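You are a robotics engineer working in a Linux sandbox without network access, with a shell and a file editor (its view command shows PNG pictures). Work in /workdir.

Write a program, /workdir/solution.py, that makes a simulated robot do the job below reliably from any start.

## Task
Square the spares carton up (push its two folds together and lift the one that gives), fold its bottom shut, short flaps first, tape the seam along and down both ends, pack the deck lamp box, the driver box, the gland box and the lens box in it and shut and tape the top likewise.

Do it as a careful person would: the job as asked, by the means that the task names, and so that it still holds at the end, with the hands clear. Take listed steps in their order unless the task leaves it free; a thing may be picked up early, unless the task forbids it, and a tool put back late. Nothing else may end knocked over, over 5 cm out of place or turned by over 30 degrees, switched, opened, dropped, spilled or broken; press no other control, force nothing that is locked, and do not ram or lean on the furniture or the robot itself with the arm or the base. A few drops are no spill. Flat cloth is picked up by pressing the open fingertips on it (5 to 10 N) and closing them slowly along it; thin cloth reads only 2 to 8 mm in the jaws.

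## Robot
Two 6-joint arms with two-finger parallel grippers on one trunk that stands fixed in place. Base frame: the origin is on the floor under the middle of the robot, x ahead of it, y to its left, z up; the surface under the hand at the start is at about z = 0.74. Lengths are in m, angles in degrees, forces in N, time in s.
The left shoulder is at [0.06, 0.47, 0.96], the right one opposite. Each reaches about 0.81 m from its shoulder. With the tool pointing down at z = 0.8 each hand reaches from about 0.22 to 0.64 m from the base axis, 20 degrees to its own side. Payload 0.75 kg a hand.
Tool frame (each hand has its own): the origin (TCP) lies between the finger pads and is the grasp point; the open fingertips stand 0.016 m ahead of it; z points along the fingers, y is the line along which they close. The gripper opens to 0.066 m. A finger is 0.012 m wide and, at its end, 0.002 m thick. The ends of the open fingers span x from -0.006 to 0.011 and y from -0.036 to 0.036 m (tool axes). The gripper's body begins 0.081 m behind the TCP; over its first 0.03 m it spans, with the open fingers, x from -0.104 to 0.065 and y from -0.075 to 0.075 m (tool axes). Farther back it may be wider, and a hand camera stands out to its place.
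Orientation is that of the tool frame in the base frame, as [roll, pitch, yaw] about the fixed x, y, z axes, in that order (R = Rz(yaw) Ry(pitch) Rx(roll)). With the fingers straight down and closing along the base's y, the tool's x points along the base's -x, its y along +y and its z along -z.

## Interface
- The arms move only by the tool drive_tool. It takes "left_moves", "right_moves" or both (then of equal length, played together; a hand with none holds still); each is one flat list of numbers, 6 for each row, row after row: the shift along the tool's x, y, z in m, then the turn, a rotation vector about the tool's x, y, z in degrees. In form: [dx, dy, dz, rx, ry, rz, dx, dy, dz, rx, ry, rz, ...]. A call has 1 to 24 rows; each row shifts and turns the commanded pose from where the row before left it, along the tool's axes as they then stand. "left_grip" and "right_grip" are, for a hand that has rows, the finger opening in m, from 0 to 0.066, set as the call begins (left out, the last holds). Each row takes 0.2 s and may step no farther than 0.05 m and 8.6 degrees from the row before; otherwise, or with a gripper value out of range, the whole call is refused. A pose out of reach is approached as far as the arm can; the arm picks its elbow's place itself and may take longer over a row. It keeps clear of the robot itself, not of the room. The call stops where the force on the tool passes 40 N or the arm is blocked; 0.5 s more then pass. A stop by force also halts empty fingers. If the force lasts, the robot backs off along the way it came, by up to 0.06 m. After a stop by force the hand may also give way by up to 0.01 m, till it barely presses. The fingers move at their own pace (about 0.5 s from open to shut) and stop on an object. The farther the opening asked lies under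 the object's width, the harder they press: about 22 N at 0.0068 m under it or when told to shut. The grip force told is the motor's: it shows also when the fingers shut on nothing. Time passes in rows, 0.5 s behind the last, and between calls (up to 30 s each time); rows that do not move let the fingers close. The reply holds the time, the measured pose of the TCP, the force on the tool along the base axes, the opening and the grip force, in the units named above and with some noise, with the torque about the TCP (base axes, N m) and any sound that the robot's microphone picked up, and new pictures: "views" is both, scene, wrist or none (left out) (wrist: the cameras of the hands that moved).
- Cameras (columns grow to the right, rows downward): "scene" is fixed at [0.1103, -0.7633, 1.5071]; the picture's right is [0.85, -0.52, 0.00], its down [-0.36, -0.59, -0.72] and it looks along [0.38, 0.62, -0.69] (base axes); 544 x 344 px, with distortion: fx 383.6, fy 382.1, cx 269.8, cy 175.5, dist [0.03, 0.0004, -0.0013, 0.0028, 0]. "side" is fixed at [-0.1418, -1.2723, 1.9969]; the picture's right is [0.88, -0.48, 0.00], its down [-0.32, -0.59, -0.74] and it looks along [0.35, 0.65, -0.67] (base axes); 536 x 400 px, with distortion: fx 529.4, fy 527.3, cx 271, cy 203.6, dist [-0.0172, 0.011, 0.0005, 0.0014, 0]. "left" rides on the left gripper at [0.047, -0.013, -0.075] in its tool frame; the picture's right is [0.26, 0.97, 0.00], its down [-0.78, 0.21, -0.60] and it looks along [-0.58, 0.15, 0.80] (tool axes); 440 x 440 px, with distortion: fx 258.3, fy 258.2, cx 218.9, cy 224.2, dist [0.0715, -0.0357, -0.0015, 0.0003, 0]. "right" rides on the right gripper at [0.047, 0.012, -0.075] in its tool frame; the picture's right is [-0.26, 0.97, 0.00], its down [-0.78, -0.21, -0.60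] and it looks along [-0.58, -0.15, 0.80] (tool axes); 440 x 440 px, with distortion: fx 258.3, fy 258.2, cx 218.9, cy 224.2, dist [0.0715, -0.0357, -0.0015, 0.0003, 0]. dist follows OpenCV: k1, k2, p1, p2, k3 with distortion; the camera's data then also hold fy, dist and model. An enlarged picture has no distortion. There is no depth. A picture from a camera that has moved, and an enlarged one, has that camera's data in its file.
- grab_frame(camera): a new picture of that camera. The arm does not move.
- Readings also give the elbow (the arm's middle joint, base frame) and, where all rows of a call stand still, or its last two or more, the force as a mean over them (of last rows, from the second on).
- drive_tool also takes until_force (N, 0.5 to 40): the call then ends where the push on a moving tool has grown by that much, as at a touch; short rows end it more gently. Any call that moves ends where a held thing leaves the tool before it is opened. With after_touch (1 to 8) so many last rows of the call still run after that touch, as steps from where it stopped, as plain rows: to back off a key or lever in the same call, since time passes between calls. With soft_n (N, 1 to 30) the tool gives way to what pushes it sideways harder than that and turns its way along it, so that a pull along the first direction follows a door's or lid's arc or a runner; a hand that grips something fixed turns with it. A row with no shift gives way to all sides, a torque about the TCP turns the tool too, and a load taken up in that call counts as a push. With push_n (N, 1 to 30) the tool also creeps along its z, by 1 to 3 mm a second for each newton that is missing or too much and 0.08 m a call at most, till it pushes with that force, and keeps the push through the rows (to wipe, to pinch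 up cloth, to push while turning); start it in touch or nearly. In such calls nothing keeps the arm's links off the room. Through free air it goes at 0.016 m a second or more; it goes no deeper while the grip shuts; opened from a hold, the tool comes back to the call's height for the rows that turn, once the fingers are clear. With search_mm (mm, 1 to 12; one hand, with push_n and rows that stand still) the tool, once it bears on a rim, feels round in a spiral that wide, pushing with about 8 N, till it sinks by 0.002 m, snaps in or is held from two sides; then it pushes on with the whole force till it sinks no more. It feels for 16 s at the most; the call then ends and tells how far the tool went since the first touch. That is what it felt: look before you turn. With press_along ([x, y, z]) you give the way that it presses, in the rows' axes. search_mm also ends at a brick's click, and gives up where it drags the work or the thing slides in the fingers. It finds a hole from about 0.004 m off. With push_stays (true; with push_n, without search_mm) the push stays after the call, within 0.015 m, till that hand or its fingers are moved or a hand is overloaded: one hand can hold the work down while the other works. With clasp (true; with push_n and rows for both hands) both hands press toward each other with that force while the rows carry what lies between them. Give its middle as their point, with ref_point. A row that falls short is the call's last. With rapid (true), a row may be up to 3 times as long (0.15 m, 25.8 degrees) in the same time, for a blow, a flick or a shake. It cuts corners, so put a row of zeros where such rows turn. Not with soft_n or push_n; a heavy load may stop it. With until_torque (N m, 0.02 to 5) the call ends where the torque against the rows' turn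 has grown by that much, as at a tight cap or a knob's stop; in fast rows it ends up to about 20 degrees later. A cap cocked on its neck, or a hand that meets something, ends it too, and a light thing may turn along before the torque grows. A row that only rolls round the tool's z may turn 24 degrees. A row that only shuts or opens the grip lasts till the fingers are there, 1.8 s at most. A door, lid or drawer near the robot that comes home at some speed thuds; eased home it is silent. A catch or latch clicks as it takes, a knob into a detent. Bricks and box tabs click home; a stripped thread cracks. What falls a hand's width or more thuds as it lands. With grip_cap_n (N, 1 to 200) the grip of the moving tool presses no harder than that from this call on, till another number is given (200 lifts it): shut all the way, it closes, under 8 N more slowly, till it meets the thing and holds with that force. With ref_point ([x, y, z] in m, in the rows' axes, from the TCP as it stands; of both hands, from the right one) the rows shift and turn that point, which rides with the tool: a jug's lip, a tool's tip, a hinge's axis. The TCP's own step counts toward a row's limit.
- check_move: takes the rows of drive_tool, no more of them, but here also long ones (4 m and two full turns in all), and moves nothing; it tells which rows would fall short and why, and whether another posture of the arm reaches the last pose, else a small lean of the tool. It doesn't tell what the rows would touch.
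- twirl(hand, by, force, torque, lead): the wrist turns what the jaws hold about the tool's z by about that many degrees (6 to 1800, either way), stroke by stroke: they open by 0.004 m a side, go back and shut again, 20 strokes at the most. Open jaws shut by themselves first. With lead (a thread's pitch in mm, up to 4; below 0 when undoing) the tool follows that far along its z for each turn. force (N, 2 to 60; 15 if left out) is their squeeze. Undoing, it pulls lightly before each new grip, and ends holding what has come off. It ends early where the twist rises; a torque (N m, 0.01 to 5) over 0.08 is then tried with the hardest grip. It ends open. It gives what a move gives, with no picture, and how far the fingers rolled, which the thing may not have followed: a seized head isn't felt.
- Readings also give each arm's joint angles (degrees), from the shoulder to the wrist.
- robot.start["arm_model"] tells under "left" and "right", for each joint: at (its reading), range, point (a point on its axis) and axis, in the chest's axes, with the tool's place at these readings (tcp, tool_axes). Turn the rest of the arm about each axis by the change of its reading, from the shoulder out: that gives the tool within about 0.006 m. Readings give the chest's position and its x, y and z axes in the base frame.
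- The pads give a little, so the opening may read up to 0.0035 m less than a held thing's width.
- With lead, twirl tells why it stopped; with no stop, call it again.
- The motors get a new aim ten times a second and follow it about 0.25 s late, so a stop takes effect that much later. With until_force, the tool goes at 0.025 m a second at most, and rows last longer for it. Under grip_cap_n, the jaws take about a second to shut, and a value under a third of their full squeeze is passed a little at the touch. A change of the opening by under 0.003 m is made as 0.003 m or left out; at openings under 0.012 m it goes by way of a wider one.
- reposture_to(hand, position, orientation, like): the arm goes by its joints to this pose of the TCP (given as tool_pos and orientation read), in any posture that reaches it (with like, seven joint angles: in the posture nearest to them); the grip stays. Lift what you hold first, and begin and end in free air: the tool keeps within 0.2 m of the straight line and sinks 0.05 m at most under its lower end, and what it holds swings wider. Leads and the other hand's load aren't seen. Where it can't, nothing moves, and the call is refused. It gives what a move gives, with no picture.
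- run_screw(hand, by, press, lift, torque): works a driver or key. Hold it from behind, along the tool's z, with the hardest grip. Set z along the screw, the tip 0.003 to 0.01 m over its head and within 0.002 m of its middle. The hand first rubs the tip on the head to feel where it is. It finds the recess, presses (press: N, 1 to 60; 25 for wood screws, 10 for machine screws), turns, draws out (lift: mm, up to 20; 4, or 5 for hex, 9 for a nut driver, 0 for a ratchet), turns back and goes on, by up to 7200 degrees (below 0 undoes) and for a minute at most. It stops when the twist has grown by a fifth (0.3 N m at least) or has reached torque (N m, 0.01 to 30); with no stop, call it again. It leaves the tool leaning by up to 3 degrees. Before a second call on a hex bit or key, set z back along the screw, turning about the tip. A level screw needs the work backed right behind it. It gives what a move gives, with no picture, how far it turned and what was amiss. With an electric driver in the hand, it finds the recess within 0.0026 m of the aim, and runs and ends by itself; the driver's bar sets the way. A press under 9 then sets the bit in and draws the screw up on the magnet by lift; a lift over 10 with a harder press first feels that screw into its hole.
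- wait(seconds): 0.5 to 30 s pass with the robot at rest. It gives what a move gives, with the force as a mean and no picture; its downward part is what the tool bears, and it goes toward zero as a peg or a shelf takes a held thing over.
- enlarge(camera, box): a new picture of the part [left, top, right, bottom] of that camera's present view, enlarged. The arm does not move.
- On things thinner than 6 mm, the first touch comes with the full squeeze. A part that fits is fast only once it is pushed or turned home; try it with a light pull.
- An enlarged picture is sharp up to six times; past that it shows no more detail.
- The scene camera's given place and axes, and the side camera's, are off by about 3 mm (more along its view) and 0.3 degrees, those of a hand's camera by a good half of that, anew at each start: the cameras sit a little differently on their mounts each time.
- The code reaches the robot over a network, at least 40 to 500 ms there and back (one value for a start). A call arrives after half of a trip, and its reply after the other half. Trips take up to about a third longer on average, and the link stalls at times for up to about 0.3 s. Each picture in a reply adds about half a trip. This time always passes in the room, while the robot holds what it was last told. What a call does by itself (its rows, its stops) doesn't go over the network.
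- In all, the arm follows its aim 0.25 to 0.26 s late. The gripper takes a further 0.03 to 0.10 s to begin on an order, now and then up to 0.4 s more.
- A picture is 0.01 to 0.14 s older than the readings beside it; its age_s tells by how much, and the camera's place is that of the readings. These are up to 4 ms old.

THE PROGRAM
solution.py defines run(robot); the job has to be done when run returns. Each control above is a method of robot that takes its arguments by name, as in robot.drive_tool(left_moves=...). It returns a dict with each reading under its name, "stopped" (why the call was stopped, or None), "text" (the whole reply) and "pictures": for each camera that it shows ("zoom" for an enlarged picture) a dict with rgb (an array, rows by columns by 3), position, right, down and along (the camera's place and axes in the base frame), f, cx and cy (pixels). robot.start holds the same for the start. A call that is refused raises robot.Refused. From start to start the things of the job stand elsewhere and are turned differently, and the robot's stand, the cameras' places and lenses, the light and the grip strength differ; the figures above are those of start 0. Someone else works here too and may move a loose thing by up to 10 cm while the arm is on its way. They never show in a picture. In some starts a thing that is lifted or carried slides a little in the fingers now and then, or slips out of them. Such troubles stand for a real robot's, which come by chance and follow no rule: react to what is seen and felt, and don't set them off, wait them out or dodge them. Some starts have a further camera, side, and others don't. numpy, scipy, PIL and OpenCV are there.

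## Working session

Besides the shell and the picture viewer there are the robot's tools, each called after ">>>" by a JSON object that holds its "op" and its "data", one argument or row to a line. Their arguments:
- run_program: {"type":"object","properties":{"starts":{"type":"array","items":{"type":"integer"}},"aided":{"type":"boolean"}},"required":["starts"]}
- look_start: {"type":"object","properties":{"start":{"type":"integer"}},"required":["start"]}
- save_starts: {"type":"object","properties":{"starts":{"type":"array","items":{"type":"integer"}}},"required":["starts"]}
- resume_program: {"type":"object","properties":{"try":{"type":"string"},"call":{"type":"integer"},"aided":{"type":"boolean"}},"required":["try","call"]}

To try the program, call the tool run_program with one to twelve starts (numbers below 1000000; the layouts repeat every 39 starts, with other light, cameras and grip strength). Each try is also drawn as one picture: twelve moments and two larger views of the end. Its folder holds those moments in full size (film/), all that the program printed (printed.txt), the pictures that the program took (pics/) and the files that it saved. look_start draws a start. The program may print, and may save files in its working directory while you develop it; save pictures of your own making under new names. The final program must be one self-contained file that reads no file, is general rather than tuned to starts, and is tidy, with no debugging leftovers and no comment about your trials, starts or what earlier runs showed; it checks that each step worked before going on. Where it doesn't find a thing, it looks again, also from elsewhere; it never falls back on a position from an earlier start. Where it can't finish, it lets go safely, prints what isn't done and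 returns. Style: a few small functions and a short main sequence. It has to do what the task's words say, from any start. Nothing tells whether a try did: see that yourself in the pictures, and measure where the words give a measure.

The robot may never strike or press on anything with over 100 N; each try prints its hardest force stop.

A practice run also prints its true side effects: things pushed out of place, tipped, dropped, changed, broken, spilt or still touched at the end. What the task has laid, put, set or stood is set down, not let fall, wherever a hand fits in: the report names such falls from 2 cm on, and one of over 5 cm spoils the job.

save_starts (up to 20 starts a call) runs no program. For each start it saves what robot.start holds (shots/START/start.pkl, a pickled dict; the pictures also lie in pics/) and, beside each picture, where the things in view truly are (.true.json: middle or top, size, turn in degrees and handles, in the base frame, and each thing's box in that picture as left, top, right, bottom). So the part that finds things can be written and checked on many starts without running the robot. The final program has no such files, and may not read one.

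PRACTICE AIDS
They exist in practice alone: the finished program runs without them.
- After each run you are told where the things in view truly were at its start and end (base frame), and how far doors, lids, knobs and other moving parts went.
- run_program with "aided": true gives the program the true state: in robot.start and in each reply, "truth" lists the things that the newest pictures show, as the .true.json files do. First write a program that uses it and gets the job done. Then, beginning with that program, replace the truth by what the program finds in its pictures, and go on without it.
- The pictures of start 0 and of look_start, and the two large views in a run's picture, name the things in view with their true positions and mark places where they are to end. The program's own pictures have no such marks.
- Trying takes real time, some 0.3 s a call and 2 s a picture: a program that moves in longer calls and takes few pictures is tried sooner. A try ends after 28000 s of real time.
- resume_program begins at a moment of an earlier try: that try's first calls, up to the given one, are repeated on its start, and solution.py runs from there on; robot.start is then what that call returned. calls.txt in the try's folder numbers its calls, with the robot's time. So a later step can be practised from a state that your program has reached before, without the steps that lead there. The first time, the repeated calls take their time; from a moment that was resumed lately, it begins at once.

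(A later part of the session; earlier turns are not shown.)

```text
truly, parts that move: spares carton front bottom flap turns from 90 (shut) to 0 (open) degrees: 0 at the start, 0 to 90.3 on the way, 90 at the end; spares carton left bottom flap turns from 90 (shut) to 0 (open) degrees: 0 at the start, -9.9 to 147.6 on the way, 89.7 at the end; spares carton back bottom flap turns from 90 (shut) to 0 (open) degrees: 0 at the start, 0 to 90.3 on the way, 90 at the end; spares carton left wall turns from 90 (shut) to 0 (open) degrees: 2 at the start, 2 to 135 on the way, 87.6 at the end; spares carton back wall turns from 90 (shut) to 0 (open) degrees: 178 at the start, 45 to 178 on the way, 92.4 at the end; spares carton right bottom flap turns from 90 (shut) to 0 (open) degrees: -0 at the start, -11 to 151 on the way, 89.7 at the end; spares carton right wall turns from 90 (shut) to 0 (open) degrees: 2 at the start, 2 to 135 on the way, 87.6 at the end; spares carton front top flap turns from 90 (shut) to 0 (open) degrees: 0 at the start, -0.1 to 90.4 on the way, 90.3 at the end
Done: squaring the carton up.
Done: shutting its bottom.
Broke off: a move was cut short (stopped in row 9 (right hand): the held thing left the tool; the commanded pose is now the measured one).
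Done: taping its bottom.
Done: packing the boxes.
Done: shutting its top.
Done: taping its top.

start 1117: the program ran to its end; ended at 1061 s after 553 calls; force stops 0; side effects: none; picture: runs/107_start1117/film.png
truly, at the start (base frame, m): spares carton middle [0.352, -0.149, 0.742], turned -78.0 degrees; deck lamp box middle [0.307, 0.135, 0.761], turned -174.0 degrees; spares carton inside top [0.308, -0.159, 0.818], turned -78.0 degrees; driver box middle [0.36, 0.265, 0.755], turned 132.0 degrees; gland box middle [0.434, 0.127, 0.756], turned -44.0 degrees; lens box middle [0.551, 0.145, 0.753], turned 76.0 degrees; spares carton left wall middle [0.345, -0.115, 0.748], turned to 2.0 degrees (shut 90.0, open 0.0); spares carton left top flap middle [0.428, -0.098, 0.748], turned to 0.0 degrees (shut 90.0, open 0.0); spares carton back wall middle [0.383, -0.296, 0.751], turned to 178.0 degrees (shut 90.0, open 0.0); spares carton left bottom flap middle [0.262, -0.133, 0.748], turned to 0.0 degrees (shut 90.0, open 0.0); spares carton back bottom flap middle [0.296, -0.314, 0.751], turned to 0.0 degrees (shut 90.0, open 0.0); spares carton front top flap middle [0.439, -0.131, 0.742], turned to 0.0 degrees (shut 90.0, open 0.0); spares carton front bottom flap middle [0.265, -0.168, 0.742], turned to 0.0 degrees (shut 90.0, open 0.0); spares carton back top flap middle [0.47, -0.278, 0.751], turned to 0.0 degrees (shut 90.0, open 0.0); spares carton right wall middle [0.39, -0.331, 0.744], turned to 2.0 degrees (shut 90.0, open 0.0); spares carton right bottom flap middle [0.307, -0.348, 0.744], turned to -0.0 degrees (shut 90.0, open 0.0)
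truly, at the end (base frame, m): spares carton middle [0.409, -0.102, 0.792], turned -60.0 degrees; deck lamp box middle [0.294, -0.148, 0.767], turned 33.0 degrees; spares carton inside top [0.343, -0.141, 0.748], turned -60.0 degrees; driver box middle [0.41, -0.205, 0.762], turned -147.0 degrees; gland box middle [0.355, -0.103, 0.762], turned -59.0 degrees; lens box middle [0.377, -0.158, 0.759], turned -149.0 degrees; spares carton left top flap middle [0.309, -0.079, 0.838], turned to 92.0 degrees (shut 90.0, open 0.0); spares carton right top flap middle [0.381, -0.208, 0.839], turned to 90.5 degrees (shut 90.0, open 0.0); spares carton left wall middle [0.288, -0.047, 0.792], turned to 87.7 degrees (shut 90.0, open 0.0); spares carton right wall middle [0.401, -0.24, 0.792], turned to 87.7 degrees (shut 90.0, open 0.0); spares carton back top flap middle [0.313, -0.165, 0.843], turned to 90.0 degrees (shut 90.0, open 0.0); spares carton front top flap middle [0.376, -0.122, 0.843], turned to 90.4 degrees (shut 90.0, open 0.0); red tape gun middle [0.525, -0.526, 0.769], turned 3.0 degrees; spares carton left bottom flap middle [0.309, -0.079, 0.745], turned to 89.7 degrees (shut 90.0, open 0.0); spares carton back wall middle [0.28, -0.185, 0.792], turned to 92.3 degrees (shut 90.0, open 0.0); spares carton back bottom flap middle [0.313, -0.165, 0.742], turned to 90.0 degrees (shut 90.0, open 0.0)
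truly, parts that move: spares carton left wall turns from 90 (shut) to 0 (open) degrees: 2 at the start, 2 to 135 on the way, 87.7 at the end; spares carton left top flap turns from 90 (shut) to 0 (open) degrees: 0 at the start, -10.8 to 152.1 on the way, 92 at the end; spares carton back wall turns from 90 (shut) to 0 (open) degrees: 178 at the start, 45 to 178 on the way, 92.3 at the end; spares carton left bottom flap turns from 90 (shut) to 0 (open) degrees: 0 at the start, -10 to 146.6 on the way, 89.7 at the end; spares carton back bottom flap turns from 90 (shut) to 0 (open) degrees: 0 at the start, 0 to 90.4 on the way, 90 at the end; spares carton front top flap turns from 90 (shut) to 0 (open) degrees: 0 at the start, -0.2 to 90.4 on the way, 90.4 at the end; spares carton front bottom flap turns from 90 (shut) to 0 (open) degrees: 0 at the start, 0 to 90.4 on the way, 90 at the end; spares carton back top flap turns from 90 (shut) to 0 (open) degrees: 0 at the start, 0 to 90.3 on the way, 90 at the end
Done: squaring the carton up.
Done: shutting its bottom.
Broke off: a move was cut short (stopped in row 7 (right hand): the held thing left the tool; the commanded pose is now the measured one).
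Done: taping its bottom.
Done: packing the boxes.
Done: shutting its top.
Done: taping its top.

start 1118: the program ran to its end; ended at 1047 s after 552 calls; force stops 0; side effects: none; picture: runs/107_start1118/film.png
truly, at the start (base frame, m): spares carton middle [0.273, -0.207, 0.742], turned -85.0 degrees; deck lamp box middle [0.318, 0.05, 0.761], turned 29.0 degrees; spares carton inside top [0.228, -0.21, 0.818], turned -85.0 degrees; driver box middle [0.52, 0.09, 0.755], turned -2.0 degrees; gland box middle [0.232, 0.228, 0.756], turned -76.0 degrees; lens box middle [0.444, 0.016, 0.753], turned -167.0 degrees; spares carton back top flap middle [0.374, -0.349, 0.751], turned to 0.0 degrees (shut 90.0, open 0.0); spares carton back wall middle [0.285, -0.356, 0.751], turned to 178.0 degrees (shut 90.0, open 0.0); spares carton front top flap middle [0.361, -0.199, 0.742], turned to 0.0 degrees (shut 90.0, open 0.0); leaflet middle [0.56, -0.253, 0.873], turned -97.0 degrees; spares carton back bottom flap middle [0.197, -0.363, 0.751], turned to 0.0 degrees (shut 90.0, open 0.0); spares carton left top flap middle [0.355, -0.165, 0.748], turned to 0.0 degrees (shut 90.0, open 0.0); spares carton left wall middle [0.27, -0.172, 0.748], turned to 2.0 degrees (shut 90.0, open 0.0); spares carton front bottom flap middle [0.184, -0.214, 0.742], turned to 0.0 degrees (shut 90.0, open 0.0); spares carton left bottom flap middle [0.185, -0.179, 0.748], turned to 0.0 degrees (shut 90.0, open 0.0); red tape gun middle [0.407, -0.575, 0.769], turned 8.0 degrees
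truly, at the end (base frame, m): spares carton middle [0.382, -0.106, 0.792], turned -65.0 degrees; deck lamp box middle [0.269, -0.138, 0.767], turned -154.0 degrees; spares carton inside top [0.313, -0.138, 0.748], turned -65.0 degrees; driver box middle [0.379, -0.203, 0.762], turned 27.0 degrees; gland box middle [0.338, -0.098, 0.762], turned 113.0 degrees; spares carton left top flap middle [0.283, -0.073, 0.838], turned to 91.2 degrees (shut 90.0, open 0.0); spares carton right top flap middle [0.344, -0.208, 0.839], turned to 90.3 degrees (shut 90.0, open 0.0); spares carton left wall middle [0.266, -0.039, 0.792], turned to 88.1 degrees (shut 90.0, open 0.0); spares carton right wall middle [0.361, -0.242, 0.792], turned to 88.1 degrees (shut 90.0, open 0.0); leaflet middle [0.565, -0.255, 0.873], turned -96.0 degrees; spares carton front top flap middle [0.348, -0.122, 0.843], turned to 90.3 degrees (shut 90.0, open 0.0); spares carton back top flap middle [0.28, -0.159, 0.843], turned to 90.0 degrees (shut 90.0, open 0.0); red tape gun middle [0.397, -0.578, 0.769], turned 6.0 degrees; spares carton left bottom flap middle [0.283, -0.073, 0.745], turned to 89.7 degrees (shut 90.0, open 0.0); spares carton back wall middle [0.245, -0.175, 0.792], turned to 91.9 degrees (shut 90.0, open 0.0); spares carton back bottom flap middle [0.28, -0.159, 0.742], turned to 90.0 degrees (shut 90.0, open 0.0)
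truly, parts that move: spares carton back top flap turns from 90 (shut) to 0 (open) degrees: 0 at the start, -0.1 to 90.4 on the way, 90 at the end; spares carton back wall turns from 90 (shut) to 0 (open) degrees: 178 at the start, 45 to 178 on the way, 91.9 at the end; spares carton front top flap turns from 90 (shut) to 0 (open) degrees: 0 at the start, -1.7 to 90.4 on the way, 90.3 at the end; spares carton back bottom flap turns from 90 (shut) to 0 (open) degrees: 0 at the start, 0 to 90.3 on the way, 90 at the end; spares carton left top flap turns from 90 (shut) to 0 (open) degrees: 0 at the start, -10.4 to 151.8 on the way, 91.2 at the end; spares carton left wall turns from 90 (shut) to 0 (open) degrees: 2 at the start, 2 to 135 on the way, 88.1 at the end; spares carton front bottom flap turns from 90 (shut) to 0 (open) degrees: 0 at the start, 0 to 90.3 on the way, 90 at the end; spares carton left bottom flap turns from 90 (shut) to 0 (open) degrees: 0 at the start, -11.2 to 146.6 on the way, 89.7 at the end
Done: squaring the carton up.
Done: shutting its bottom.
Done: taping its bottom.
Done: packing the boxes.
Done: shutting its top.
Done: taping its top.

start 1119: the program ran to its end; ended at 1310 s after 661 calls; force stops 0; side effects: none; picture: runs/107_start1119/film.png
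truly, at the start (base frame, m): spares carton middle [0.465, -0.226, 0.742], turned -119.0 degrees; deck lamp box middle [0.609, -0.085, 0.761], turned 168.0 degrees; spares carton inside top [0.426, -0.204, 0.818], turned -119.0 degrees; driver box middle [0.578, 0.134, 0.755], turned -122.0 degrees; gland box middle [0.41, 0.1, 0.756], turned 121.0 degrees; lens box middle [0.528, 0.02, 0.753], turned 178.0 degrees; spares carton back bottom flap middle [0.315, -0.314, 0.751], turned to 0.0 degrees (shut 90.0, open 0.0); spares carton back wall middle [0.393, -0.357, 0.751], turned to 178.0 degrees (shut 90.0, open 0.0); spares carton right bottom flap middle [0.301, -0.347, 0.744], turned to -0.0 degrees (shut 90.0, open 0.0); spares carton right wall middle [0.376, -0.388, 0.744], turned to 2.0 degrees (shut 90.0, open 0.0); spares carton front bottom flap middle [0.387, -0.183, 0.742], turned to 0.0 degrees (shut 90.0, open 0.0); spares carton left bottom flap middle [0.408, -0.154, 0.748], turned to 0.0 degrees (shut 90.0, open 0.0); spares carton left wall middle [0.482, -0.195, 0.748], turned to 2.0 degrees (shut 90.0, open 0.0); spares carton back top flap middle [0.471, -0.4, 0.751], turned to 0.0 degrees (shut 90.0, open 0.0); spares carton right top flap middle [0.45, -0.429, 0.744], turned to -0.0 degrees (shut 90.0, open 0.0); spares carton front top flap middle [0.543, -0.269, 0.742], turned to 0.0 degrees (shut 90.0, open 0.0)
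truly, at the end (base frame, m): spares carton middle [0.431, -0.082, 0.792], turned -61.0 degrees; deck lamp box middle [0.316, -0.126, 0.767], turned -58.0 degrees; spares carton inside top [0.364, -0.119, 0.748], turned -61.0 degrees; driver box middle [0.429, -0.184, 0.762], turned 32.0 degrees; gland box middle [0.378, -0.082, 0.762], turned 121.0 degrees; lens box middle [0.401, -0.136, 0.759], turned -149.0 degrees; spares carton left top flap middle [0.33, -0.057, 0.839], turned to 90.6 degrees (shut 90.0, open 0.0); spares carton right top flap middle [0.4, -0.186, 0.839], turned to 90.1 degrees (shut 90.0, open 0.0); spares carton left wall middle [0.31, -0.024, 0.792], turned to 87.8 degrees (shut 90.0, open 0.0); spares carton right wall middle [0.42, -0.219, 0.792], turned to 87.8 degrees (shut 90.0, open 0.0); spares carton front top flap middle [0.397, -0.1, 0.843], turned to 90.3 degrees (shut 90.0, open 0.0); spares carton back top flap middle [0.333, -0.143, 0.843], turned to 89.9 degrees (shut 90.0, open 0.0); red tape gun middle [0.498, -0.579, 0.769], turned 10.0 degrees; spares carton left bottom flap middle [0.33, -0.057, 0.745], turned to 89.7 degrees (shut 90.0, open 0.0); spares carton back wall middle [0.299, -0.162, 0.792], turned to 92.2 degrees (shut 90.0, open 0.0); spares carton front bottom flap middle [0.397, -0.1, 0.742], turned to 90.0 degrees (shut 90.0, open 0.0)
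truly, parts that move: spares carton back bottom flap turns from 90 (shut) to 0 (open) degrees: 0 at the start, 0 to 90.4 on the way, 90 at the end; spares carton back wall turns from 90 (shut) to 0 (open) degrees: 178 at the start, 45 to 178 on the way, 92.2 at the end; spares carton right bottom flap turns from 90 (shut) to 0 (open) degrees: -0 at the start, -10 to 154 on the way, 89.7 at the end; spares carton right wall turns from 90 (shut) to 0 (open) degrees: 2 at the start, 2 to 135 on the way, 87.8 at the end; spares carton front bottom flap turns from 90 (shut) to 0 (open) degrees: 0 at the start, 0 to 90.4 on the way, 90 at the end; spares carton left bottom flap turns from 90 (shut) to 0 (open) degrees: 0 at the start, -9.7 to 147.4 on the way, 89.7 at the end; spares carton left wall turns from 90 (shut) to 0 (open) degrees: 2 at the start, 2 to 135 on the way, 87.8 at the end; spares carton back top flap turns from 90 (shut) to 0 (open) degrees: 0 at the start, -0.5 to 90.3 on the way, 89.9 at the end
Broke off: the fingers missed the lens box.
Done: squaring the carton up.
Done: shutting its bottom.
Done: taping its bottom.
Done: packing the boxes.
Done: shutting its top.
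Done: taping its top.

start 1120: the program ran to its end; ended at 1238 s after 712 calls; force stops 1, the hardest at 40 N; side effects: none; picture: runs/107_start1120/film.png
truly, at the start (base frame, m): spares carton middle [0.359, -0.163, 0.742], turned -75.0 degrees; deck lamp box middle [0.541, -0.061, 0.761], turned 36.0 degrees; spares carton inside top [0.316, -0.174, 0.818], turned -75.0 degrees; driver box middle [0.352, 0.019, 0.755], turned -56.0 degrees; gland box middle [0.489, 0.035, 0.756], turned 47.0 degrees; lens box middle [0.306, 0.134, 0.753], turned -105.0 degrees; spares carton back bottom flap middle [0.31, -0.33, 0.751], turned to 0.0 degrees (shut 90.0, open 0.0); spares carton back wall middle [0.396, -0.308, 0.751], turned to 178.0 degrees (shut 90.0, open 0.0); spares carton right bottom flap middle [0.323, -0.363, 0.744], turned to -0.0 degrees (shut 90.0, open 0.0); spares carton left wall middle [0.35, -0.129, 0.748], turned to 2.0 degrees (shut 90.0, open 0.0); spares carton front bottom flap middle [0.273, -0.185, 0.742], turned to 0.0 degrees (shut 90.0, open 0.0); spares carton right wall middle [0.405, -0.342, 0.744], turned to 2.0 degrees (shut 90.0, open 0.0); spares carton left bottom flap middle [0.268, -0.15, 0.748], turned to 0.0 degrees (shut 90.0, open 0.0); spares carton left top flap middle [0.432, -0.108, 0.748], turned to 0.0 degrees (shut 90.0, open 0.0); spares carton back top flap middle [0.482, -0.286, 0.751], turned to 0.0 degrees (shut 90.0, open 0.0); spares carton front top flap middle [0.445, -0.141, 0.742], turned to 0.0 degrees (shut 90.0, open 0.0)
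truly, at the end (base frame, m): spares carton middle [0.398, -0.102, 0.792], turned -61.0 degrees; deck lamp box middle [0.279, -0.145, 0.767], turned -150.0 degrees; spares carton inside top [0.33, -0.139, 0.748], turned -61.0 degrees; driver box middle [0.394, -0.206, 0.762], turned 31.0 degrees; gland box middle [0.341, -0.104, 0.762], turned 120.0 degrees; lens box middle [0.365, -0.158, 0.759], turned 30.0 degrees; spares carton left top flap middle [0.298, -0.077, 0.838], turned to 91.8 degrees (shut 90.0, open 0.0); spares carton right top flap middle [0.366, -0.207, 0.839], turned to 90.4 degrees (shut 90.0, open 0.0); spares carton left wall middle [0.278, -0.044, 0.792], turned to 87.6 degrees (shut 90.0, open 0.0); spares carton right wall middle [0.386, -0.24, 0.792], turned to 87.6 degrees (shut 90.0, open 0.0); spares carton back top flap middle [0.299, -0.163, 0.843], turned to 90.0 degrees (shut 90.0, open 0.0); spares carton front top flap middle [0.364, -0.121, 0.843], turned to 90.3 degrees (shut 90.0, open 0.0); spares carton left bottom flap middle [0.298, -0.077, 0.745], turned to 89.7 degrees (shut 90.0, open 0.0); spares carton back wall middle [0.266, -0.182, 0.792], turned to 92.4 degrees (shut 90.0, open 0.0); red tape gun middle [0.428, -0.635, 0.769], turned -10.0 degrees; spares carton back bottom flap middle [0.299, -0.163, 0.742], turned to 90.0 degrees (shut 90.0, open 0.0)
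truly, parts that move: spares carton back bottom flap turns from 90 (shut) to 0 (open) degrees: 0 at the start, 0 to 90.4 on the way, 90 at the end; spares carton back wall turns from 90 (shut) to 0 (open) degrees: 178 at the start, 45 to 178 on the way, 92.4 at the end; spares carton right bottom flap turns from 90 (shut) to 0 (open) degrees: -0 at the start, -11.2 to 153.5 on the way, 89.7 at the end; spares carton left wall turns from 90 (shut) to 0 (open) degrees: 2 at the start, 2 to 135 on the way, 87.6 at the end; spares carton front bottom flap turns from 90 (shut) to 0 (open) degrees: 0 at the start, 0 to 90.3 on the way, 90 at the end; spares carton right wall turns from 90 (shut) to 0 (open) degrees: 2 at the start, 2 to 135 on the way, 87.6 at the end; spares carton left bottom flap turns from 90 (shut) to 0 (open) degrees: 0 at the start, -11.1 to 146.5 on the way, 89.7 at the end; spares carton left top flap turns from 90 (shut) to 0 (open) degrees: 0 at the start, -10.8 to 152 on the way, 91.8 at the end
Broke off: a move was cut short (stopped in row 1 (left hand): the held thing left the tool; the commanded pose is now the measured one).
Broke off: a move was cut short (stopped in row 2 (left hand): the held thing left the tool; the commanded pose is now the measured one).
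Done: squaring the carton up.
Done: shutting its bottom.
Done: taping its bottom.
Done: packing the boxes.
Done: shutting its top.
Broke off: a move was cut short (stopped (right hand): the held thing left the tool; the commanded pose is now the measured one).
Broke off: a place is out of the right arm's reach.
Done: taping its top.

start 1121: the program ran to its end; ended at 1112 s after 608 calls; force stops 1, the hardest at 40 N; side effects: lens box was let fall 2 cm into its place; picture: runs/107_start1121/film.png
truly, at the start (base frame, m): spares carton middle [0.361, -0.195, 0.742], turned -90.0 degrees; deck lamp box middle [0.286, -0.003, 0.761], turned 77.0 degrees; spares carton inside top [0.316, -0.195, 0.818], turned -90.0 degrees; driver box middle [0.422, 0.051, 0.755], turned 127.0 degrees; gland box middle [0.335, 0.192, 0.756], turned -134.0 degrees; lens box middle [0.241, 0.115, 0.753], turned -102.0 degrees; spares carton back wall middle [0.36, -0.345, 0.751], turned to 178.0 degrees (shut 90.0, open 0.0); spares carton back top flap middle [0.449, -0.345, 0.751], turned to 0.0 degrees (shut 90.0, open 0.0); spares carton left wall middle [0.361, -0.16, 0.748], turned to 2.0 degrees (shut 90.0, open 0.0); spares carton left bottom flap middle [0.276, -0.16, 0.748], turned to 0.0 degrees (shut 90.0, open 0.0); spares carton front top flap middle [0.449, -0.195, 0.742], turned to 0.0 degrees (shut 90.0, open 0.0); spares carton left top flap middle [0.446, -0.16, 0.748], turned to 0.0 degrees (shut 90.0, open 0.0); spares carton back bottom flap middle [0.271, -0.345, 0.751], turned to 0.0 degrees (shut 90.0, open 0.0); spares carton front bottom flap middle [0.272, -0.195, 0.742], turned to 0.0 degrees (shut 90.0, open 0.0);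 leaflet middle [0.714, -0.25, 0.873], turned -90.0 degrees; red tape gun middle [0.354, -0.586, 0.769], turned 10.0 degrees
truly, at the end (base frame, m): spares carton middle [0.384, -0.114, 0.792], turned -64.0 degrees; deck lamp box middle [0.267, -0.152, 0.767], turned -63.0 degrees; spares carton inside top [0.316, -0.148, 0.748], turned -64.0 degrees; driver box middle [0.371, -0.218, 0.762], turned -154.0 degrees; gland box middle [0.323, -0.115, 0.762], turned -63.0 degrees; lens box middle [0.345, -0.172, 0.76], turned 27.0 degrees; spares carton left top flap middle [0.286, -0.084, 0.838], turned to 91.1 degrees (shut 90.0, open 0.0); spares carton right top flap middle [0.348, -0.218, 0.839], turned to 90.3 degrees (shut 90.0, open 0.0); spares carton left wall middle [0.267, -0.051, 0.792], turned to 87.6 degrees (shut 90.0, open 0.0); spares carton right wall middle [0.366, -0.251, 0.792], turned to 87.6 degrees (shut 90.0, open 0.0); spares carton front top flap middle [0.35, -0.131, 0.843], turned to 90.3 degrees (shut 90.0, open 0.0); spares carton back top flap middle [0.284, -0.171, 0.843], turned to 89.9 degrees (shut 90.0, open 0.0); red tape gun middle [0.356, -0.587, 0.769], turned 9.0 degrees; spares carton left bottom flap middle [0.286, -0.084, 0.745], turned to 89.7 degrees (shut 90.0, open 0.0); spares carton back wall middle [0.249, -0.188, 0.792], turned to 92.4 degrees (shut 90.0, open 0.0); spares carton front bottom flap middle [0.35, -0.131, 0.742], turned to 90.0 degrees (shut 90.0, open 0.0)
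truly, parts that move: spares carton back wall turns from 90 (shut) to 0 (open) degrees: 178 at the start, 45 to 178 on the way, 92.4 at the end; spares carton back top flap turns from 90 (shut) to 0 (open) degrees: 0 at the start, -0.1 to 90.3 on the way, 89.9 at the end; spares carton left wall turns from 90 (shut) to 0 (open) degrees: 2 at the start, 2 to 135 on the way, 87.6 at the end; spares carton left bottom flap turns from 90 (shut) to 0 (open) degrees: 0 at the start, -11.3 to 146.9 on the way, 89.7 at the end; spares carton front top flap turns from 90 (shut) to 0 (open) degrees: 0 at the start, -0.7 to 90.4 on the way, 90.3 at the end; spares carton left top flap turns from 90 (shut) to 0 (open) degrees: 0 at the start, -11.1 to 151.9 on the way, 91.1 at the end; spares carton back bottom flap turns from 90 (shut) to 0 (open) degrees: 0 at the start, 0 to 90.4 on the way, 90 at the end; spares carton front bottom flap turns from 90 (shut) to 0 (open) degrees: 0 at the start, 0 to 90.3 on the way, 90 at the end
Done: squaring the carton up.
Done: shutting its bottom.
Done: taping its bottom.
Done: packing the boxes.
Done: shutting its top.
Broke off: a move was cut short (stopped in row 6 (right hand): the force on the tool passed its limit at 40 N (the readings are from after the stop); the commanded pose is now the measured one).
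Done: taping its top.

start 1122: the program ran to its end; ended at 1006 s after 576 calls; force stops 1, the hardest at 40 N; side effects: none; picture: runs/107_start1122/film.png
truly, at the start (base frame, m): spares carton middle [0.356, -0.186, 0.742], turned -96.0 degrees; deck lamp box middle [0.347, 0.099, 0.761], turned 134.0 degrees; spares carton inside top [0.311, -0.181, 0.818], turned -96.0 degrees; driver box middle [0.478, 0.02, 0.755], turned -79.0 degrees; gland box middle [0.4, 0.241, 0.756], turned -32.0 degrees; lens box middle [0.556, 0.16, 0.753], turned -152.0 degrees; spares carton back wall middle [0.34, -0.335, 0.751], turned to 178.0 degrees (shut 90.0, open 0.0); spares carton left wall middle [0.359, -0.151, 0.748], turned to 2.0 degrees (shut 90.0, open 0.0); spares carton back bottom flap middle [0.251, -0.325, 0.751], turned to 0.0 degrees (shut 90.0, open 0.0); spares carton front bottom flap middle [0.267, -0.176, 0.742], turned to 0.0 degrees (shut 90.0, open 0.0); spares carton left bottom flap middle [0.275, -0.142, 0.748], turned to 0.0 degrees (shut 90.0, open 0.0); spares carton back top flap middle [0.428, -0.344, 0.751], turned to 0.0 degrees (shut 90.0, open 0.0); spares carton front top flap middle [0.444, -0.195, 0.742], turned to 0.0 degrees (shut 90.0, open 0.0); spares carton right wall middle [0.336, -0.37, 0.744], turned to 2.0 degrees (shut 90.0, open 0.0); spares carton left top flap middle [0.444, -0.16, 0.748], turned to 0.0 degrees (shut 90.0, open 0.0); spares carton right bottom flap middle [0.252, -0.361, 0.744], turned to -0.0 degrees (shut 90.0, open 0.0)
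truly, at the end (base frame, m): spares carton middle [0.386, -0.099, 0.792], turned -62.0 degrees; deck lamp box middle [0.269, -0.139, 0.767], turned -61.0 degrees; spares carton inside top [0.318, -0.135, 0.748], turned -62.0 degrees; driver box middle [0.379, -0.203, 0.762], turned 30.0 degrees; gland box middle [0.332, -0.097, 0.762], turned 118.0 degrees; lens box middle [0.351, -0.154, 0.759], turned -151.0 degrees; spares carton left top flap middle [0.287, -0.072, 0.838], turned to 91.8 degrees (shut 90.0, open 0.0); spares carton right top flap middle [0.352, -0.204, 0.839], turned to 90.2 degrees (shut 90.0, open 0.0); spares carton left wall middle [0.268, -0.039, 0.792], turned to 87.6 degrees (shut 90.0, open 0.0); spares carton right wall middle [0.371, -0.237, 0.792], turned to 87.6 degrees (shut 90.0, open 0.0); spares carton back top flap middle [0.287, -0.158, 0.843], turned to 90.0 degrees (shut 90.0, open 0.0); spares carton front top flap middle [0.352, -0.117, 0.843], turned to 90.3 degrees (shut 90.0, open 0.0); spares carton left bottom flap middle [0.287, -0.072, 0.745], turned to 89.7 degrees (shut 90.0, open 0.0); spares carton right bottom flap middle [0.352, -0.204, 0.745], turned to 89.7 degrees (shut 90.0, open 0.0); spares carton back wall middle [0.253, -0.176, 0.792], turned to 92.4 degrees (shut 90.0, open 0.0); leaflet middle [0.65, -0.223, 0.873], turned -82.0 degrees
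truly, parts that move: spares carton back wall turns from 90 (shut) to 0 (open) degrees: 178 at the start, 45 to 178 on the way, 92.4 at the end; spares carton left wall turns from 90 (shut) to 0 (open) degrees: 2 at the start, 2 to 135 on the way, 87.6 at the end; spares carton back bottom flap turns from 90 (shut) to 0 (open) degrees: 0 at the start, 0 to 90.4 on the way, 90 at the end; spares carton front bottom flap turns from 90 (shut) to 0 (open) degrees: 0 at the start, 0 to 90.4 on the way, 90 at the end; spares carton left bottom flap turns from 90 (shut) to 0 (open) degrees: 0 at the start, -11.9 to 151.8 on the way, 89.7 at the end; spares carton back top flap turns from 90 (shut) to 0 (open) degrees: 0 at the start, 0 to 90.4 on the way, 90 at the end; spares carton front top flap turns from 90 (shut) to 0 (open) degrees: 0 at the start, -0.3 to 90.3 on the way, 90.3 at the end; spares carton right wall turns from 90 (shut) to 0 (open) degrees: 2 at the start, 2 to 135 on the way, 87.6 at the end
Broke off: a move was cut short (stopped in row 3 (right hand): the force on the tool passed its limit at 40 N (the readings are from after the stop); the commanded pose is now the measured one).
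Done: squaring the carton up.
Done: shutting its bottom.
Done: taping its bottom.
Done: packing the boxes.
Done: shutting its top.
Done: taping its top.

start 1123: the program ran to its end; ended at 1153 s after 556 calls; force stops 0; side effects: none; picture: runs/107_start1123/film.png
truly, at the start (base frame, m): spares carton middle [0.301, -0.168, 0.742], turned -77.0 degrees; deck lamp box middle [0.328, 0.168, 0.761], turned 132.0 degrees; spares carton inside top [0.257, -0.178, 0.818], turned -77.0 degrees; driver box middle [0.559, -0.007, 0.755], turned -167.0 degrees; gland box middle [0.533, 0.086, 0.756], turned 108.0 degrees; lens box middle [0.307, 0.036, 0.753], turned 140.0 degrees; spares carton left top flap middle [0.376, -0.115, 0.748], turned to 0.0 degrees (shut 90.0, open 0.0); spares carton back top flap middle [0.42, -0.295, 0.751], turned to 0.0 degrees (shut 90.0, open 0.0); spares carton back wall middle [0.333, -0.314, 0.751], turned to 178.0 degrees (shut 90.0, open 0.0); spares carton right top flap middle [0.424, -0.33, 0.744], turned to -0.0 degrees (shut 90.0, open 0.0); spares carton left wall middle [0.293, -0.134, 0.748], turned to 2.0 degrees (shut 90.0, open 0.0); spares carton right wall middle [0.341, -0.349, 0.744], turned to 2.0 degrees (shut 90.0, open 0.0); spares carton front top flap middle [0.387, -0.149, 0.742], turned to 0.0 degrees (shut 90.0, open 0.0); spares carton back bottom flap middle [0.247, -0.334, 0.751], turned to 0.0 degrees (shut 90.0, open 0.0); spares carton right bottom flap middle [0.258, -0.367, 0.744], turned to -0.0 degrees (shut 90.0, open 0.0); spares carton left bottom flap middle [0.21, -0.153, 0.748], turned to 0.0 degrees (shut 90.0, open 0.0)
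truly, at the end (base frame, m): spares carton middle [0.393, -0.111, 0.792], turned -63.0 degrees; deck lamp box middle [0.276, -0.148, 0.767], turned 29.0 degrees; spares carton inside top [0.325, -0.145, 0.748], turned -63.0 degrees; driver box middle [0.391, -0.211, 0.762], turned -151.0 degrees; gland box middle [0.344, -0.108, 0.762], turned 116.0 degrees; lens box middle [0.364, -0.162, 0.759], turned -152.0 degrees; spares carton left top flap middle [0.294, -0.082, 0.838], turned to 91.2 degrees (shut 90.0, open 0.0); spares carton right top flap middle [0.359, -0.215, 0.839], turned to 90.2 degrees (shut 90.0, open 0.0); spares carton left wall middle [0.276, -0.049, 0.792], turned to 87.6 degrees (shut 90.0, open 0.0); spares carton right wall middle [0.377, -0.248, 0.792], turned to 87.6 degrees (shut 90.0, open 0.0); spares carton back top flap middle [0.293, -0.168, 0.843], turned to 89.9 degrees (shut 90.0, open 0.0); spares carton front top flap middle [0.359, -0.128, 0.843], turned to 90.3 degrees (shut 90.0, open 0.0); red tape gun middle [0.392, -0.61, 0.769], turned -2.0 degrees; leaflet middle [0.678, -0.326, 0.873], turned -90.0 degrees; spares carton left bottom flap middle [0.294, -0.082, 0.745], turned to 89.7 degrees (shut 90.0, open 0.0); spares carton back wall middle [0.259, -0.186, 0.792], turned to 92.4 degrees (shut 90.0, open 0.0)
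truly, parts that move: spares carton left top flap turns from 90 (shut) to 0 (open) degrees: 0 at the start, -13.4 to 150.7 on the way, 91.2 at the end; spares carton back top flap turns from 90 (shut) to 0 (open) degrees: 0 at the start, -0.8 to 90.3 on the way, 89.9 at the end; spares carton back wall turns from 90 (shut) to 0 (open) degrees: 178 at the start, 45 to 178 on the way, 92.4 at the end; spares carton right top flap turns from 90 (shut) to 0 (open) degrees: -0 at the start, -10.2 to 143.6 on the way, 90.2 at the end; spares carton left wall turns from 90 (shut) to 0 (open) degrees: 2 at the start, 2 to 135 on the way, 87.6 at the end; spares carton right wall turns from 90 (shut) to 0 (open) degrees: 2 at the start, 2 to 135 on the way, 87.6 at the end; spares carton front top flap turns from 90 (shut) to 0 (open) degrees: 0 at the start, -0.5 to 90.4 on the way, 90.3 at the end; spares carton back bottom flap turns from 90 (shut) to 0 (open) degrees: 0 at the start, 0 to 90.3 on the way, 90 at the end
Done: squaring the carton up.
Done: shutting its bottom.
Done: taping its bottom.
Done: packing the boxes.
Done: shutting its top.
Done: taping its top.

start 1124: the program ran to its end; ended at 1411 s after 743 calls; force stops 0; side effects: none; picture: runs/107_start1124/film.png
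truly, at the start (base frame, m): spares carton middle [0.447, -0.157, 0.742], turned -83.0 degrees; deck lamp box middle [0.496, 0.138, 0.761], turned 96.0 degrees; spares carton inside top [0.403, -0.162, 0.818], turned -83.0 degrees; driver box middle [0.637, 0.247, 0.755], turned 37.0 degrees; gland box middle [0.405, 0.18, 0.756], turned -146.0 degrees; lens box middle [0.511, 0.032, 0.753], turned -110.0 degrees; spares carton left bottom flap middle [0.359, -0.132, 0.748], turned to 0.0 degrees (shut 90.0, open 0.0); spares carton front bottom flap middle [0.359, -0.168, 0.742], turned to 0.0 degrees (shut 90.0, open 0.0); spares carton left wall middle [0.443, -0.122, 0.748], turned to 2.0 degrees (shut 90.0, open 0.0); spares carton back bottom flap middle [0.378, -0.317, 0.751], turned to 0.0 degrees (shut 90.0, open 0.0); spares carton back wall middle [0.466, -0.306, 0.751], turned to 178.0 degrees (shut 90.0, open 0.0); spares carton right bottom flap middle [0.386, -0.351, 0.744], turned to -0.0 degrees (shut 90.0, open 0.0); spares carton left top flap middle [0.527, -0.112, 0.748], turned to 0.0 degrees (shut 90.0, open 0.0); spares carton front top flap middle [0.535, -0.146, 0.742], turned to 0.0 degrees (shut 90.0, open 0.0); spares carton right wall middle [0.47, -0.341, 0.744], turned to 2.0 degrees (shut 90.0, open 0.0); spares carton back top flap middle [0.554, -0.295, 0.751], turned to 0.0 degrees (shut 90.0, open 0.0)
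truly, at the end (base frame, m): spares carton middle [0.432, -0.077, 0.792], turned -54.0 degrees; deck lamp box middle [0.329, -0.128, 0.767], turned -53.0 degrees; spares carton inside top [0.37, -0.122, 0.748], turned -54.0 degrees; driver box middle [0.438, -0.173, 0.762], turned 38.0 degrees; gland box middle [0.378, -0.085, 0.762], turned -55.0 degrees; lens box middle [0.382, -0.098, 0.796], turned 36.0 degrees; spares carton left top flap middle [0.33, -0.063, 0.839], turned to 90.6 degrees (shut 90.0, open 0.0); spares carton right top flap middle [0.413, -0.185, 0.839], turned to 90.0 degrees (shut 90.0, open 0.0); spares carton left wall middle [0.306, -0.033, 0.792], turned to 87.7 degrees (shut 90.0, open 0.0); spares carton right wall middle [0.436, -0.215, 0.792], turned to 87.7 degrees (shut 90.0, open 0.0); spares carton front top flap middle [0.401, -0.099, 0.843], turned to 90.3 degrees (shut 90.0, open 0.0); spares carton back top flap middle [0.342, -0.149, 0.843], turned to 90.0 degrees (shut 90.0, open 0.0); red tape gun middle [0.58, -0.526, 0.769], turned 30.0 degrees; spares carton left bottom flap middle [0.33, -0.063, 0.745], turned to 89.7 degrees (shut 90.0, open 0.0); spares carton back wall middle [0.311, -0.171, 0.792], turned to 92.3 degrees (shut 90.0, open 0.0); spares carton front bottom flap middle [0.401, -0.099, 0.742], turned to 90.0 degrees (shut 90.0, open 0.0)
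truly, parts that move: spares carton left bottom flap turns from 90 (shut) to 0 (open) degrees: 0 at the start, -10.6 to 147.2 on the way, 89.7 at the end; spares carton front bottom flap turns from 90 (shut) to 0 (open) degrees: 0 at the start, 0 to 90.4 on the way, 90 at the end; spares carton left wall turns from 90 (shut) to 0 (open) degrees: 2 at the start, 2 to 135 on the way, 87.7 at the end; spares carton back bottom flap turns from 90 (shut) to 0 (open) degrees: 0 at the start, 0 to 90.4 on the way, 90 at the end; spares carton back wall turns from 90 (shut) to 0 (open) degrees: 178 at the start, 45 to 178 on the way, 92.3 at the end; spares carton right bottom flap turns from 90 (shut) to 0 (open) degrees: -0 at the start, -11.4 to 153.4 on the way, 89.7 at the end; spares carton left top flap turns from 90 (shut) to 0 (open) degrees: 0 at the start, -11.1 to 150.7 on the way, 90.6 at the end; spares carton front top flap turns from 90 (shut) to 0 (open) degrees: 0 at the start, -1.8 to 90.3 on the way, 90.3 at the end
Broke off: the fingers missed the deck lamp box.
Done: squaring the carton up.
Done: shutting its bottom.
Broke off: a move was cut short (stopped (right hand): the held thing left the tool; the commanded pose is now the measured one).
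Done: taping its bottom.
Done: packing the boxes.
Done: shutting its top.
Done: taping its top.

start 1126: the program ran to its end; ended at 1126 s after 561 calls; force stops 0; side effects: none; picture: runs/107_start1126/film.png
truly, at the start (base frame, m): spares carton middle [0.485, -0.167, 0.742], turned -89.0 degrees; deck lamp box middle [0.269, 0.015, 0.761], turned -114.0 degrees; spares carton inside top [0.441, -0.168, 0.818], turned -89.0 degrees; driver box middle [0.298, 0.187, 0.755], turned -112.0 degrees; gland box middle [0.515, 0.129, 0.756], turned 15.0 degrees; lens box middle [0.631, 0.069, 0.753], turned 157.0 degrees; spares carton back bottom flap middle [0.399, -0.319, 0.751], turned to 0.0 degrees (shut 90.0, open 0.0); spares carton back wall middle [0.488, -0.317, 0.751], turned to 178.0 degrees (shut 90.0, open 0.0); spares carton back top flap middle [0.577, -0.316, 0.751], turned to 0.0 degrees (shut 90.0, open 0.0); spares carton front bottom flap middle [0.396, -0.169, 0.742], turned to 0.0 degrees (shut 90.0, open 0.0); spares carton left bottom flap middle [0.4, -0.134, 0.748], turned to 0.0 degrees (shut 90.0, open 0.0); spares carton left wall middle [0.485, -0.132, 0.748], turned to 2.0 degrees (shut 90.0, open 0.0); spares carton front top flap middle [0.574, -0.166, 0.742], turned to 0.0 degrees (shut 90.0, open 0.0); spares carton left top flap middle [0.569, -0.131, 0.748], turned to 0.0 degrees (shut 90.0, open 0.0); red tape gun middle [0.47, -0.575, 0.769], turned -11.0 degrees; leaflet middle [0.754, -0.263, 0.873], turned -92.0 degrees
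truly, at the end (base frame, m): spares carton middle [0.391, -0.111, 0.792], turned -63.0 degrees; deck lamp box middle [0.284, -0.151, 0.767], turned 28.0 degrees; spares carton inside top [0.323, -0.147, 0.748], turned -63.0 degrees; driver box middle [0.381, -0.213, 0.762], turned 26.0 degrees; gland box middle [0.336, -0.114, 0.762], turned 117.0 degrees; lens box middle [0.356, -0.17, 0.76], turned -153.0 degrees; spares carton left top flap middle [0.292, -0.083, 0.839], turned to 90.2 degrees (shut 90.0, open 0.0); spares carton right top flap middle [0.357, -0.215, 0.839], turned to 90.0 degrees (shut 90.0, open 0.0); spares carton left wall middle [0.273, -0.05, 0.792], turned to 87.6 degrees (shut 90.0, open 0.0); spares carton right wall middle [0.376, -0.249, 0.792], turned to 87.6 degrees (shut 90.0, open 0.0); spares carton front top flap middle [0.357, -0.129, 0.843], turned to 90.3 degrees (shut 90.0, open 0.0); spares carton back top flap middle [0.292, -0.17, 0.843], turned to 89.9 degrees (shut 90.0, open 0.0); red tape gun middle [0.468, -0.576, 0.769], turned -6.0 degrees; spares carton left bottom flap middle [0.292, -0.083, 0.745], turned to 89.7 degrees (shut 90.0, open 0.0); spares carton back wall middle [0.258, -0.187, 0.792], turned to 92.4 degrees (shut 90.0, open 0.0); spares carton front bottom flap middle [0.357, -0.129, 0.742], turned to 90.0 degrees (shut 90.0, open 0.0)
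truly, parts that move: spares carton back bottom flap turns from 90 (shut) to 0 (open) degrees: 0 at the start, 0 to 90.4 on the way, 90 at the end; spares carton back wall turns from 90 (shut) to 0 (open) degrees: 178 at the start, 45 to 178 on the way, 92.4 at the end; spares carton back top flap turns from 90 (shut) to 0 (open) degrees: 0 at the start, -0.7 to 90.3 on the way, 89.9 at the end; spares carton front bottom flap turns from 90 (shut) to 0 (open) degrees: 0 at the start, 0 to 90.3 on the way, 90 at the end; spares carton left bottom flap turns from 90 (shut) to 0 (open) degrees: 0 at the start, -9.4 to 147.4 on the way, 89.7 at the end; spares carton left wall turns from 90 (shut) to 0 (open) degrees: 2 at the start, 2 to 135 on the way, 87.6 at the end; spares carton front top flap turns from 90 (shut) to 0 (open) degrees: 0 at the start, -0.6 to 90.3 on the way, 90.3 at the end; spares carton left top flap turns from 90 (shut) to 0 (open) degrees: 0 at the start, -10.8 to 149.8 on the way, 90.2 at the end
Broke off: the fingers missed the driver box.
Done: squaring the carton up.
Done: shutting its bottom.
Done: taping its bottom.
Done: packing the boxes.
Done: shutting its top.
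Done: taping its top.
```

```bash
cd /workdir; md5sum solution.py; python3 /tmp/ut2.py 107 1114 1116 1117 1118 1119 1120 1121 1122 1123 1124 1126; ls runs | grep ^107; cat /tmp/ut2.py
```

```text
478a6201d32dfa6b78660384a78b8e7d  solution.py
107_start1114 [595] [592, 593, 595, 596]
107_start1116 [355, 434, 704, 783] [780, 781, 783, 784]
107_start1117 [329, 609] [606, 607, 609, 610]
107_start1118 [323, 607] [604, 605, 607, 608]
107_start1119 [438, 721] [718, 719, 721, 722]
107_start1120 [420, 699, 772] [769, 770, 772, 773]
107_start1121 [379, 665] [662, 663, 665, 666]
107_start1122 [353, 631] [627, 628, 631, 632]
107_start1123 [344, 614] [610, 611, 614, 615]
107_start1124 [437, 521, 804] [801, 802, 804, 805]
107_start1126 [348, 618] [615, 616, 618, 619]
107_start1114
107_start1115
107_start1116
107_start1117
107_start1118
107_start1119
107_start1120
107_start1121
107_start1122
107_start1123
107_start1124
107_start1126
exec(open('/tmp/ub.py').read())
# all is_taped views: left+right pairs that follow a see_carton pair closely
ims=[]
for st in sys.argv[2:]:
    run='%s_start%s'%(sys.argv[1],st); N=nums(run)
    P=[n for n in N if n+1 in N and n>200]
    Q=[n for n in P if any(m in P for m in range(n-6,n-1))]
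    print(run,Q,N[-4:])
    for n in Q:
        for k in (n,n+1):
            v,d=load(run,k); im=np.ascontiguousarray(d['rgb'][:,:,::-1]); x=110 if k==n else 130
            im=im[140:340,x-10:x+210].copy(); cv2.putText(im,'%s/%d'%(st,k),(3,14),0,0.45,(0,255,255),1); ims.append(im)
grid(ims,8,0.9)
```

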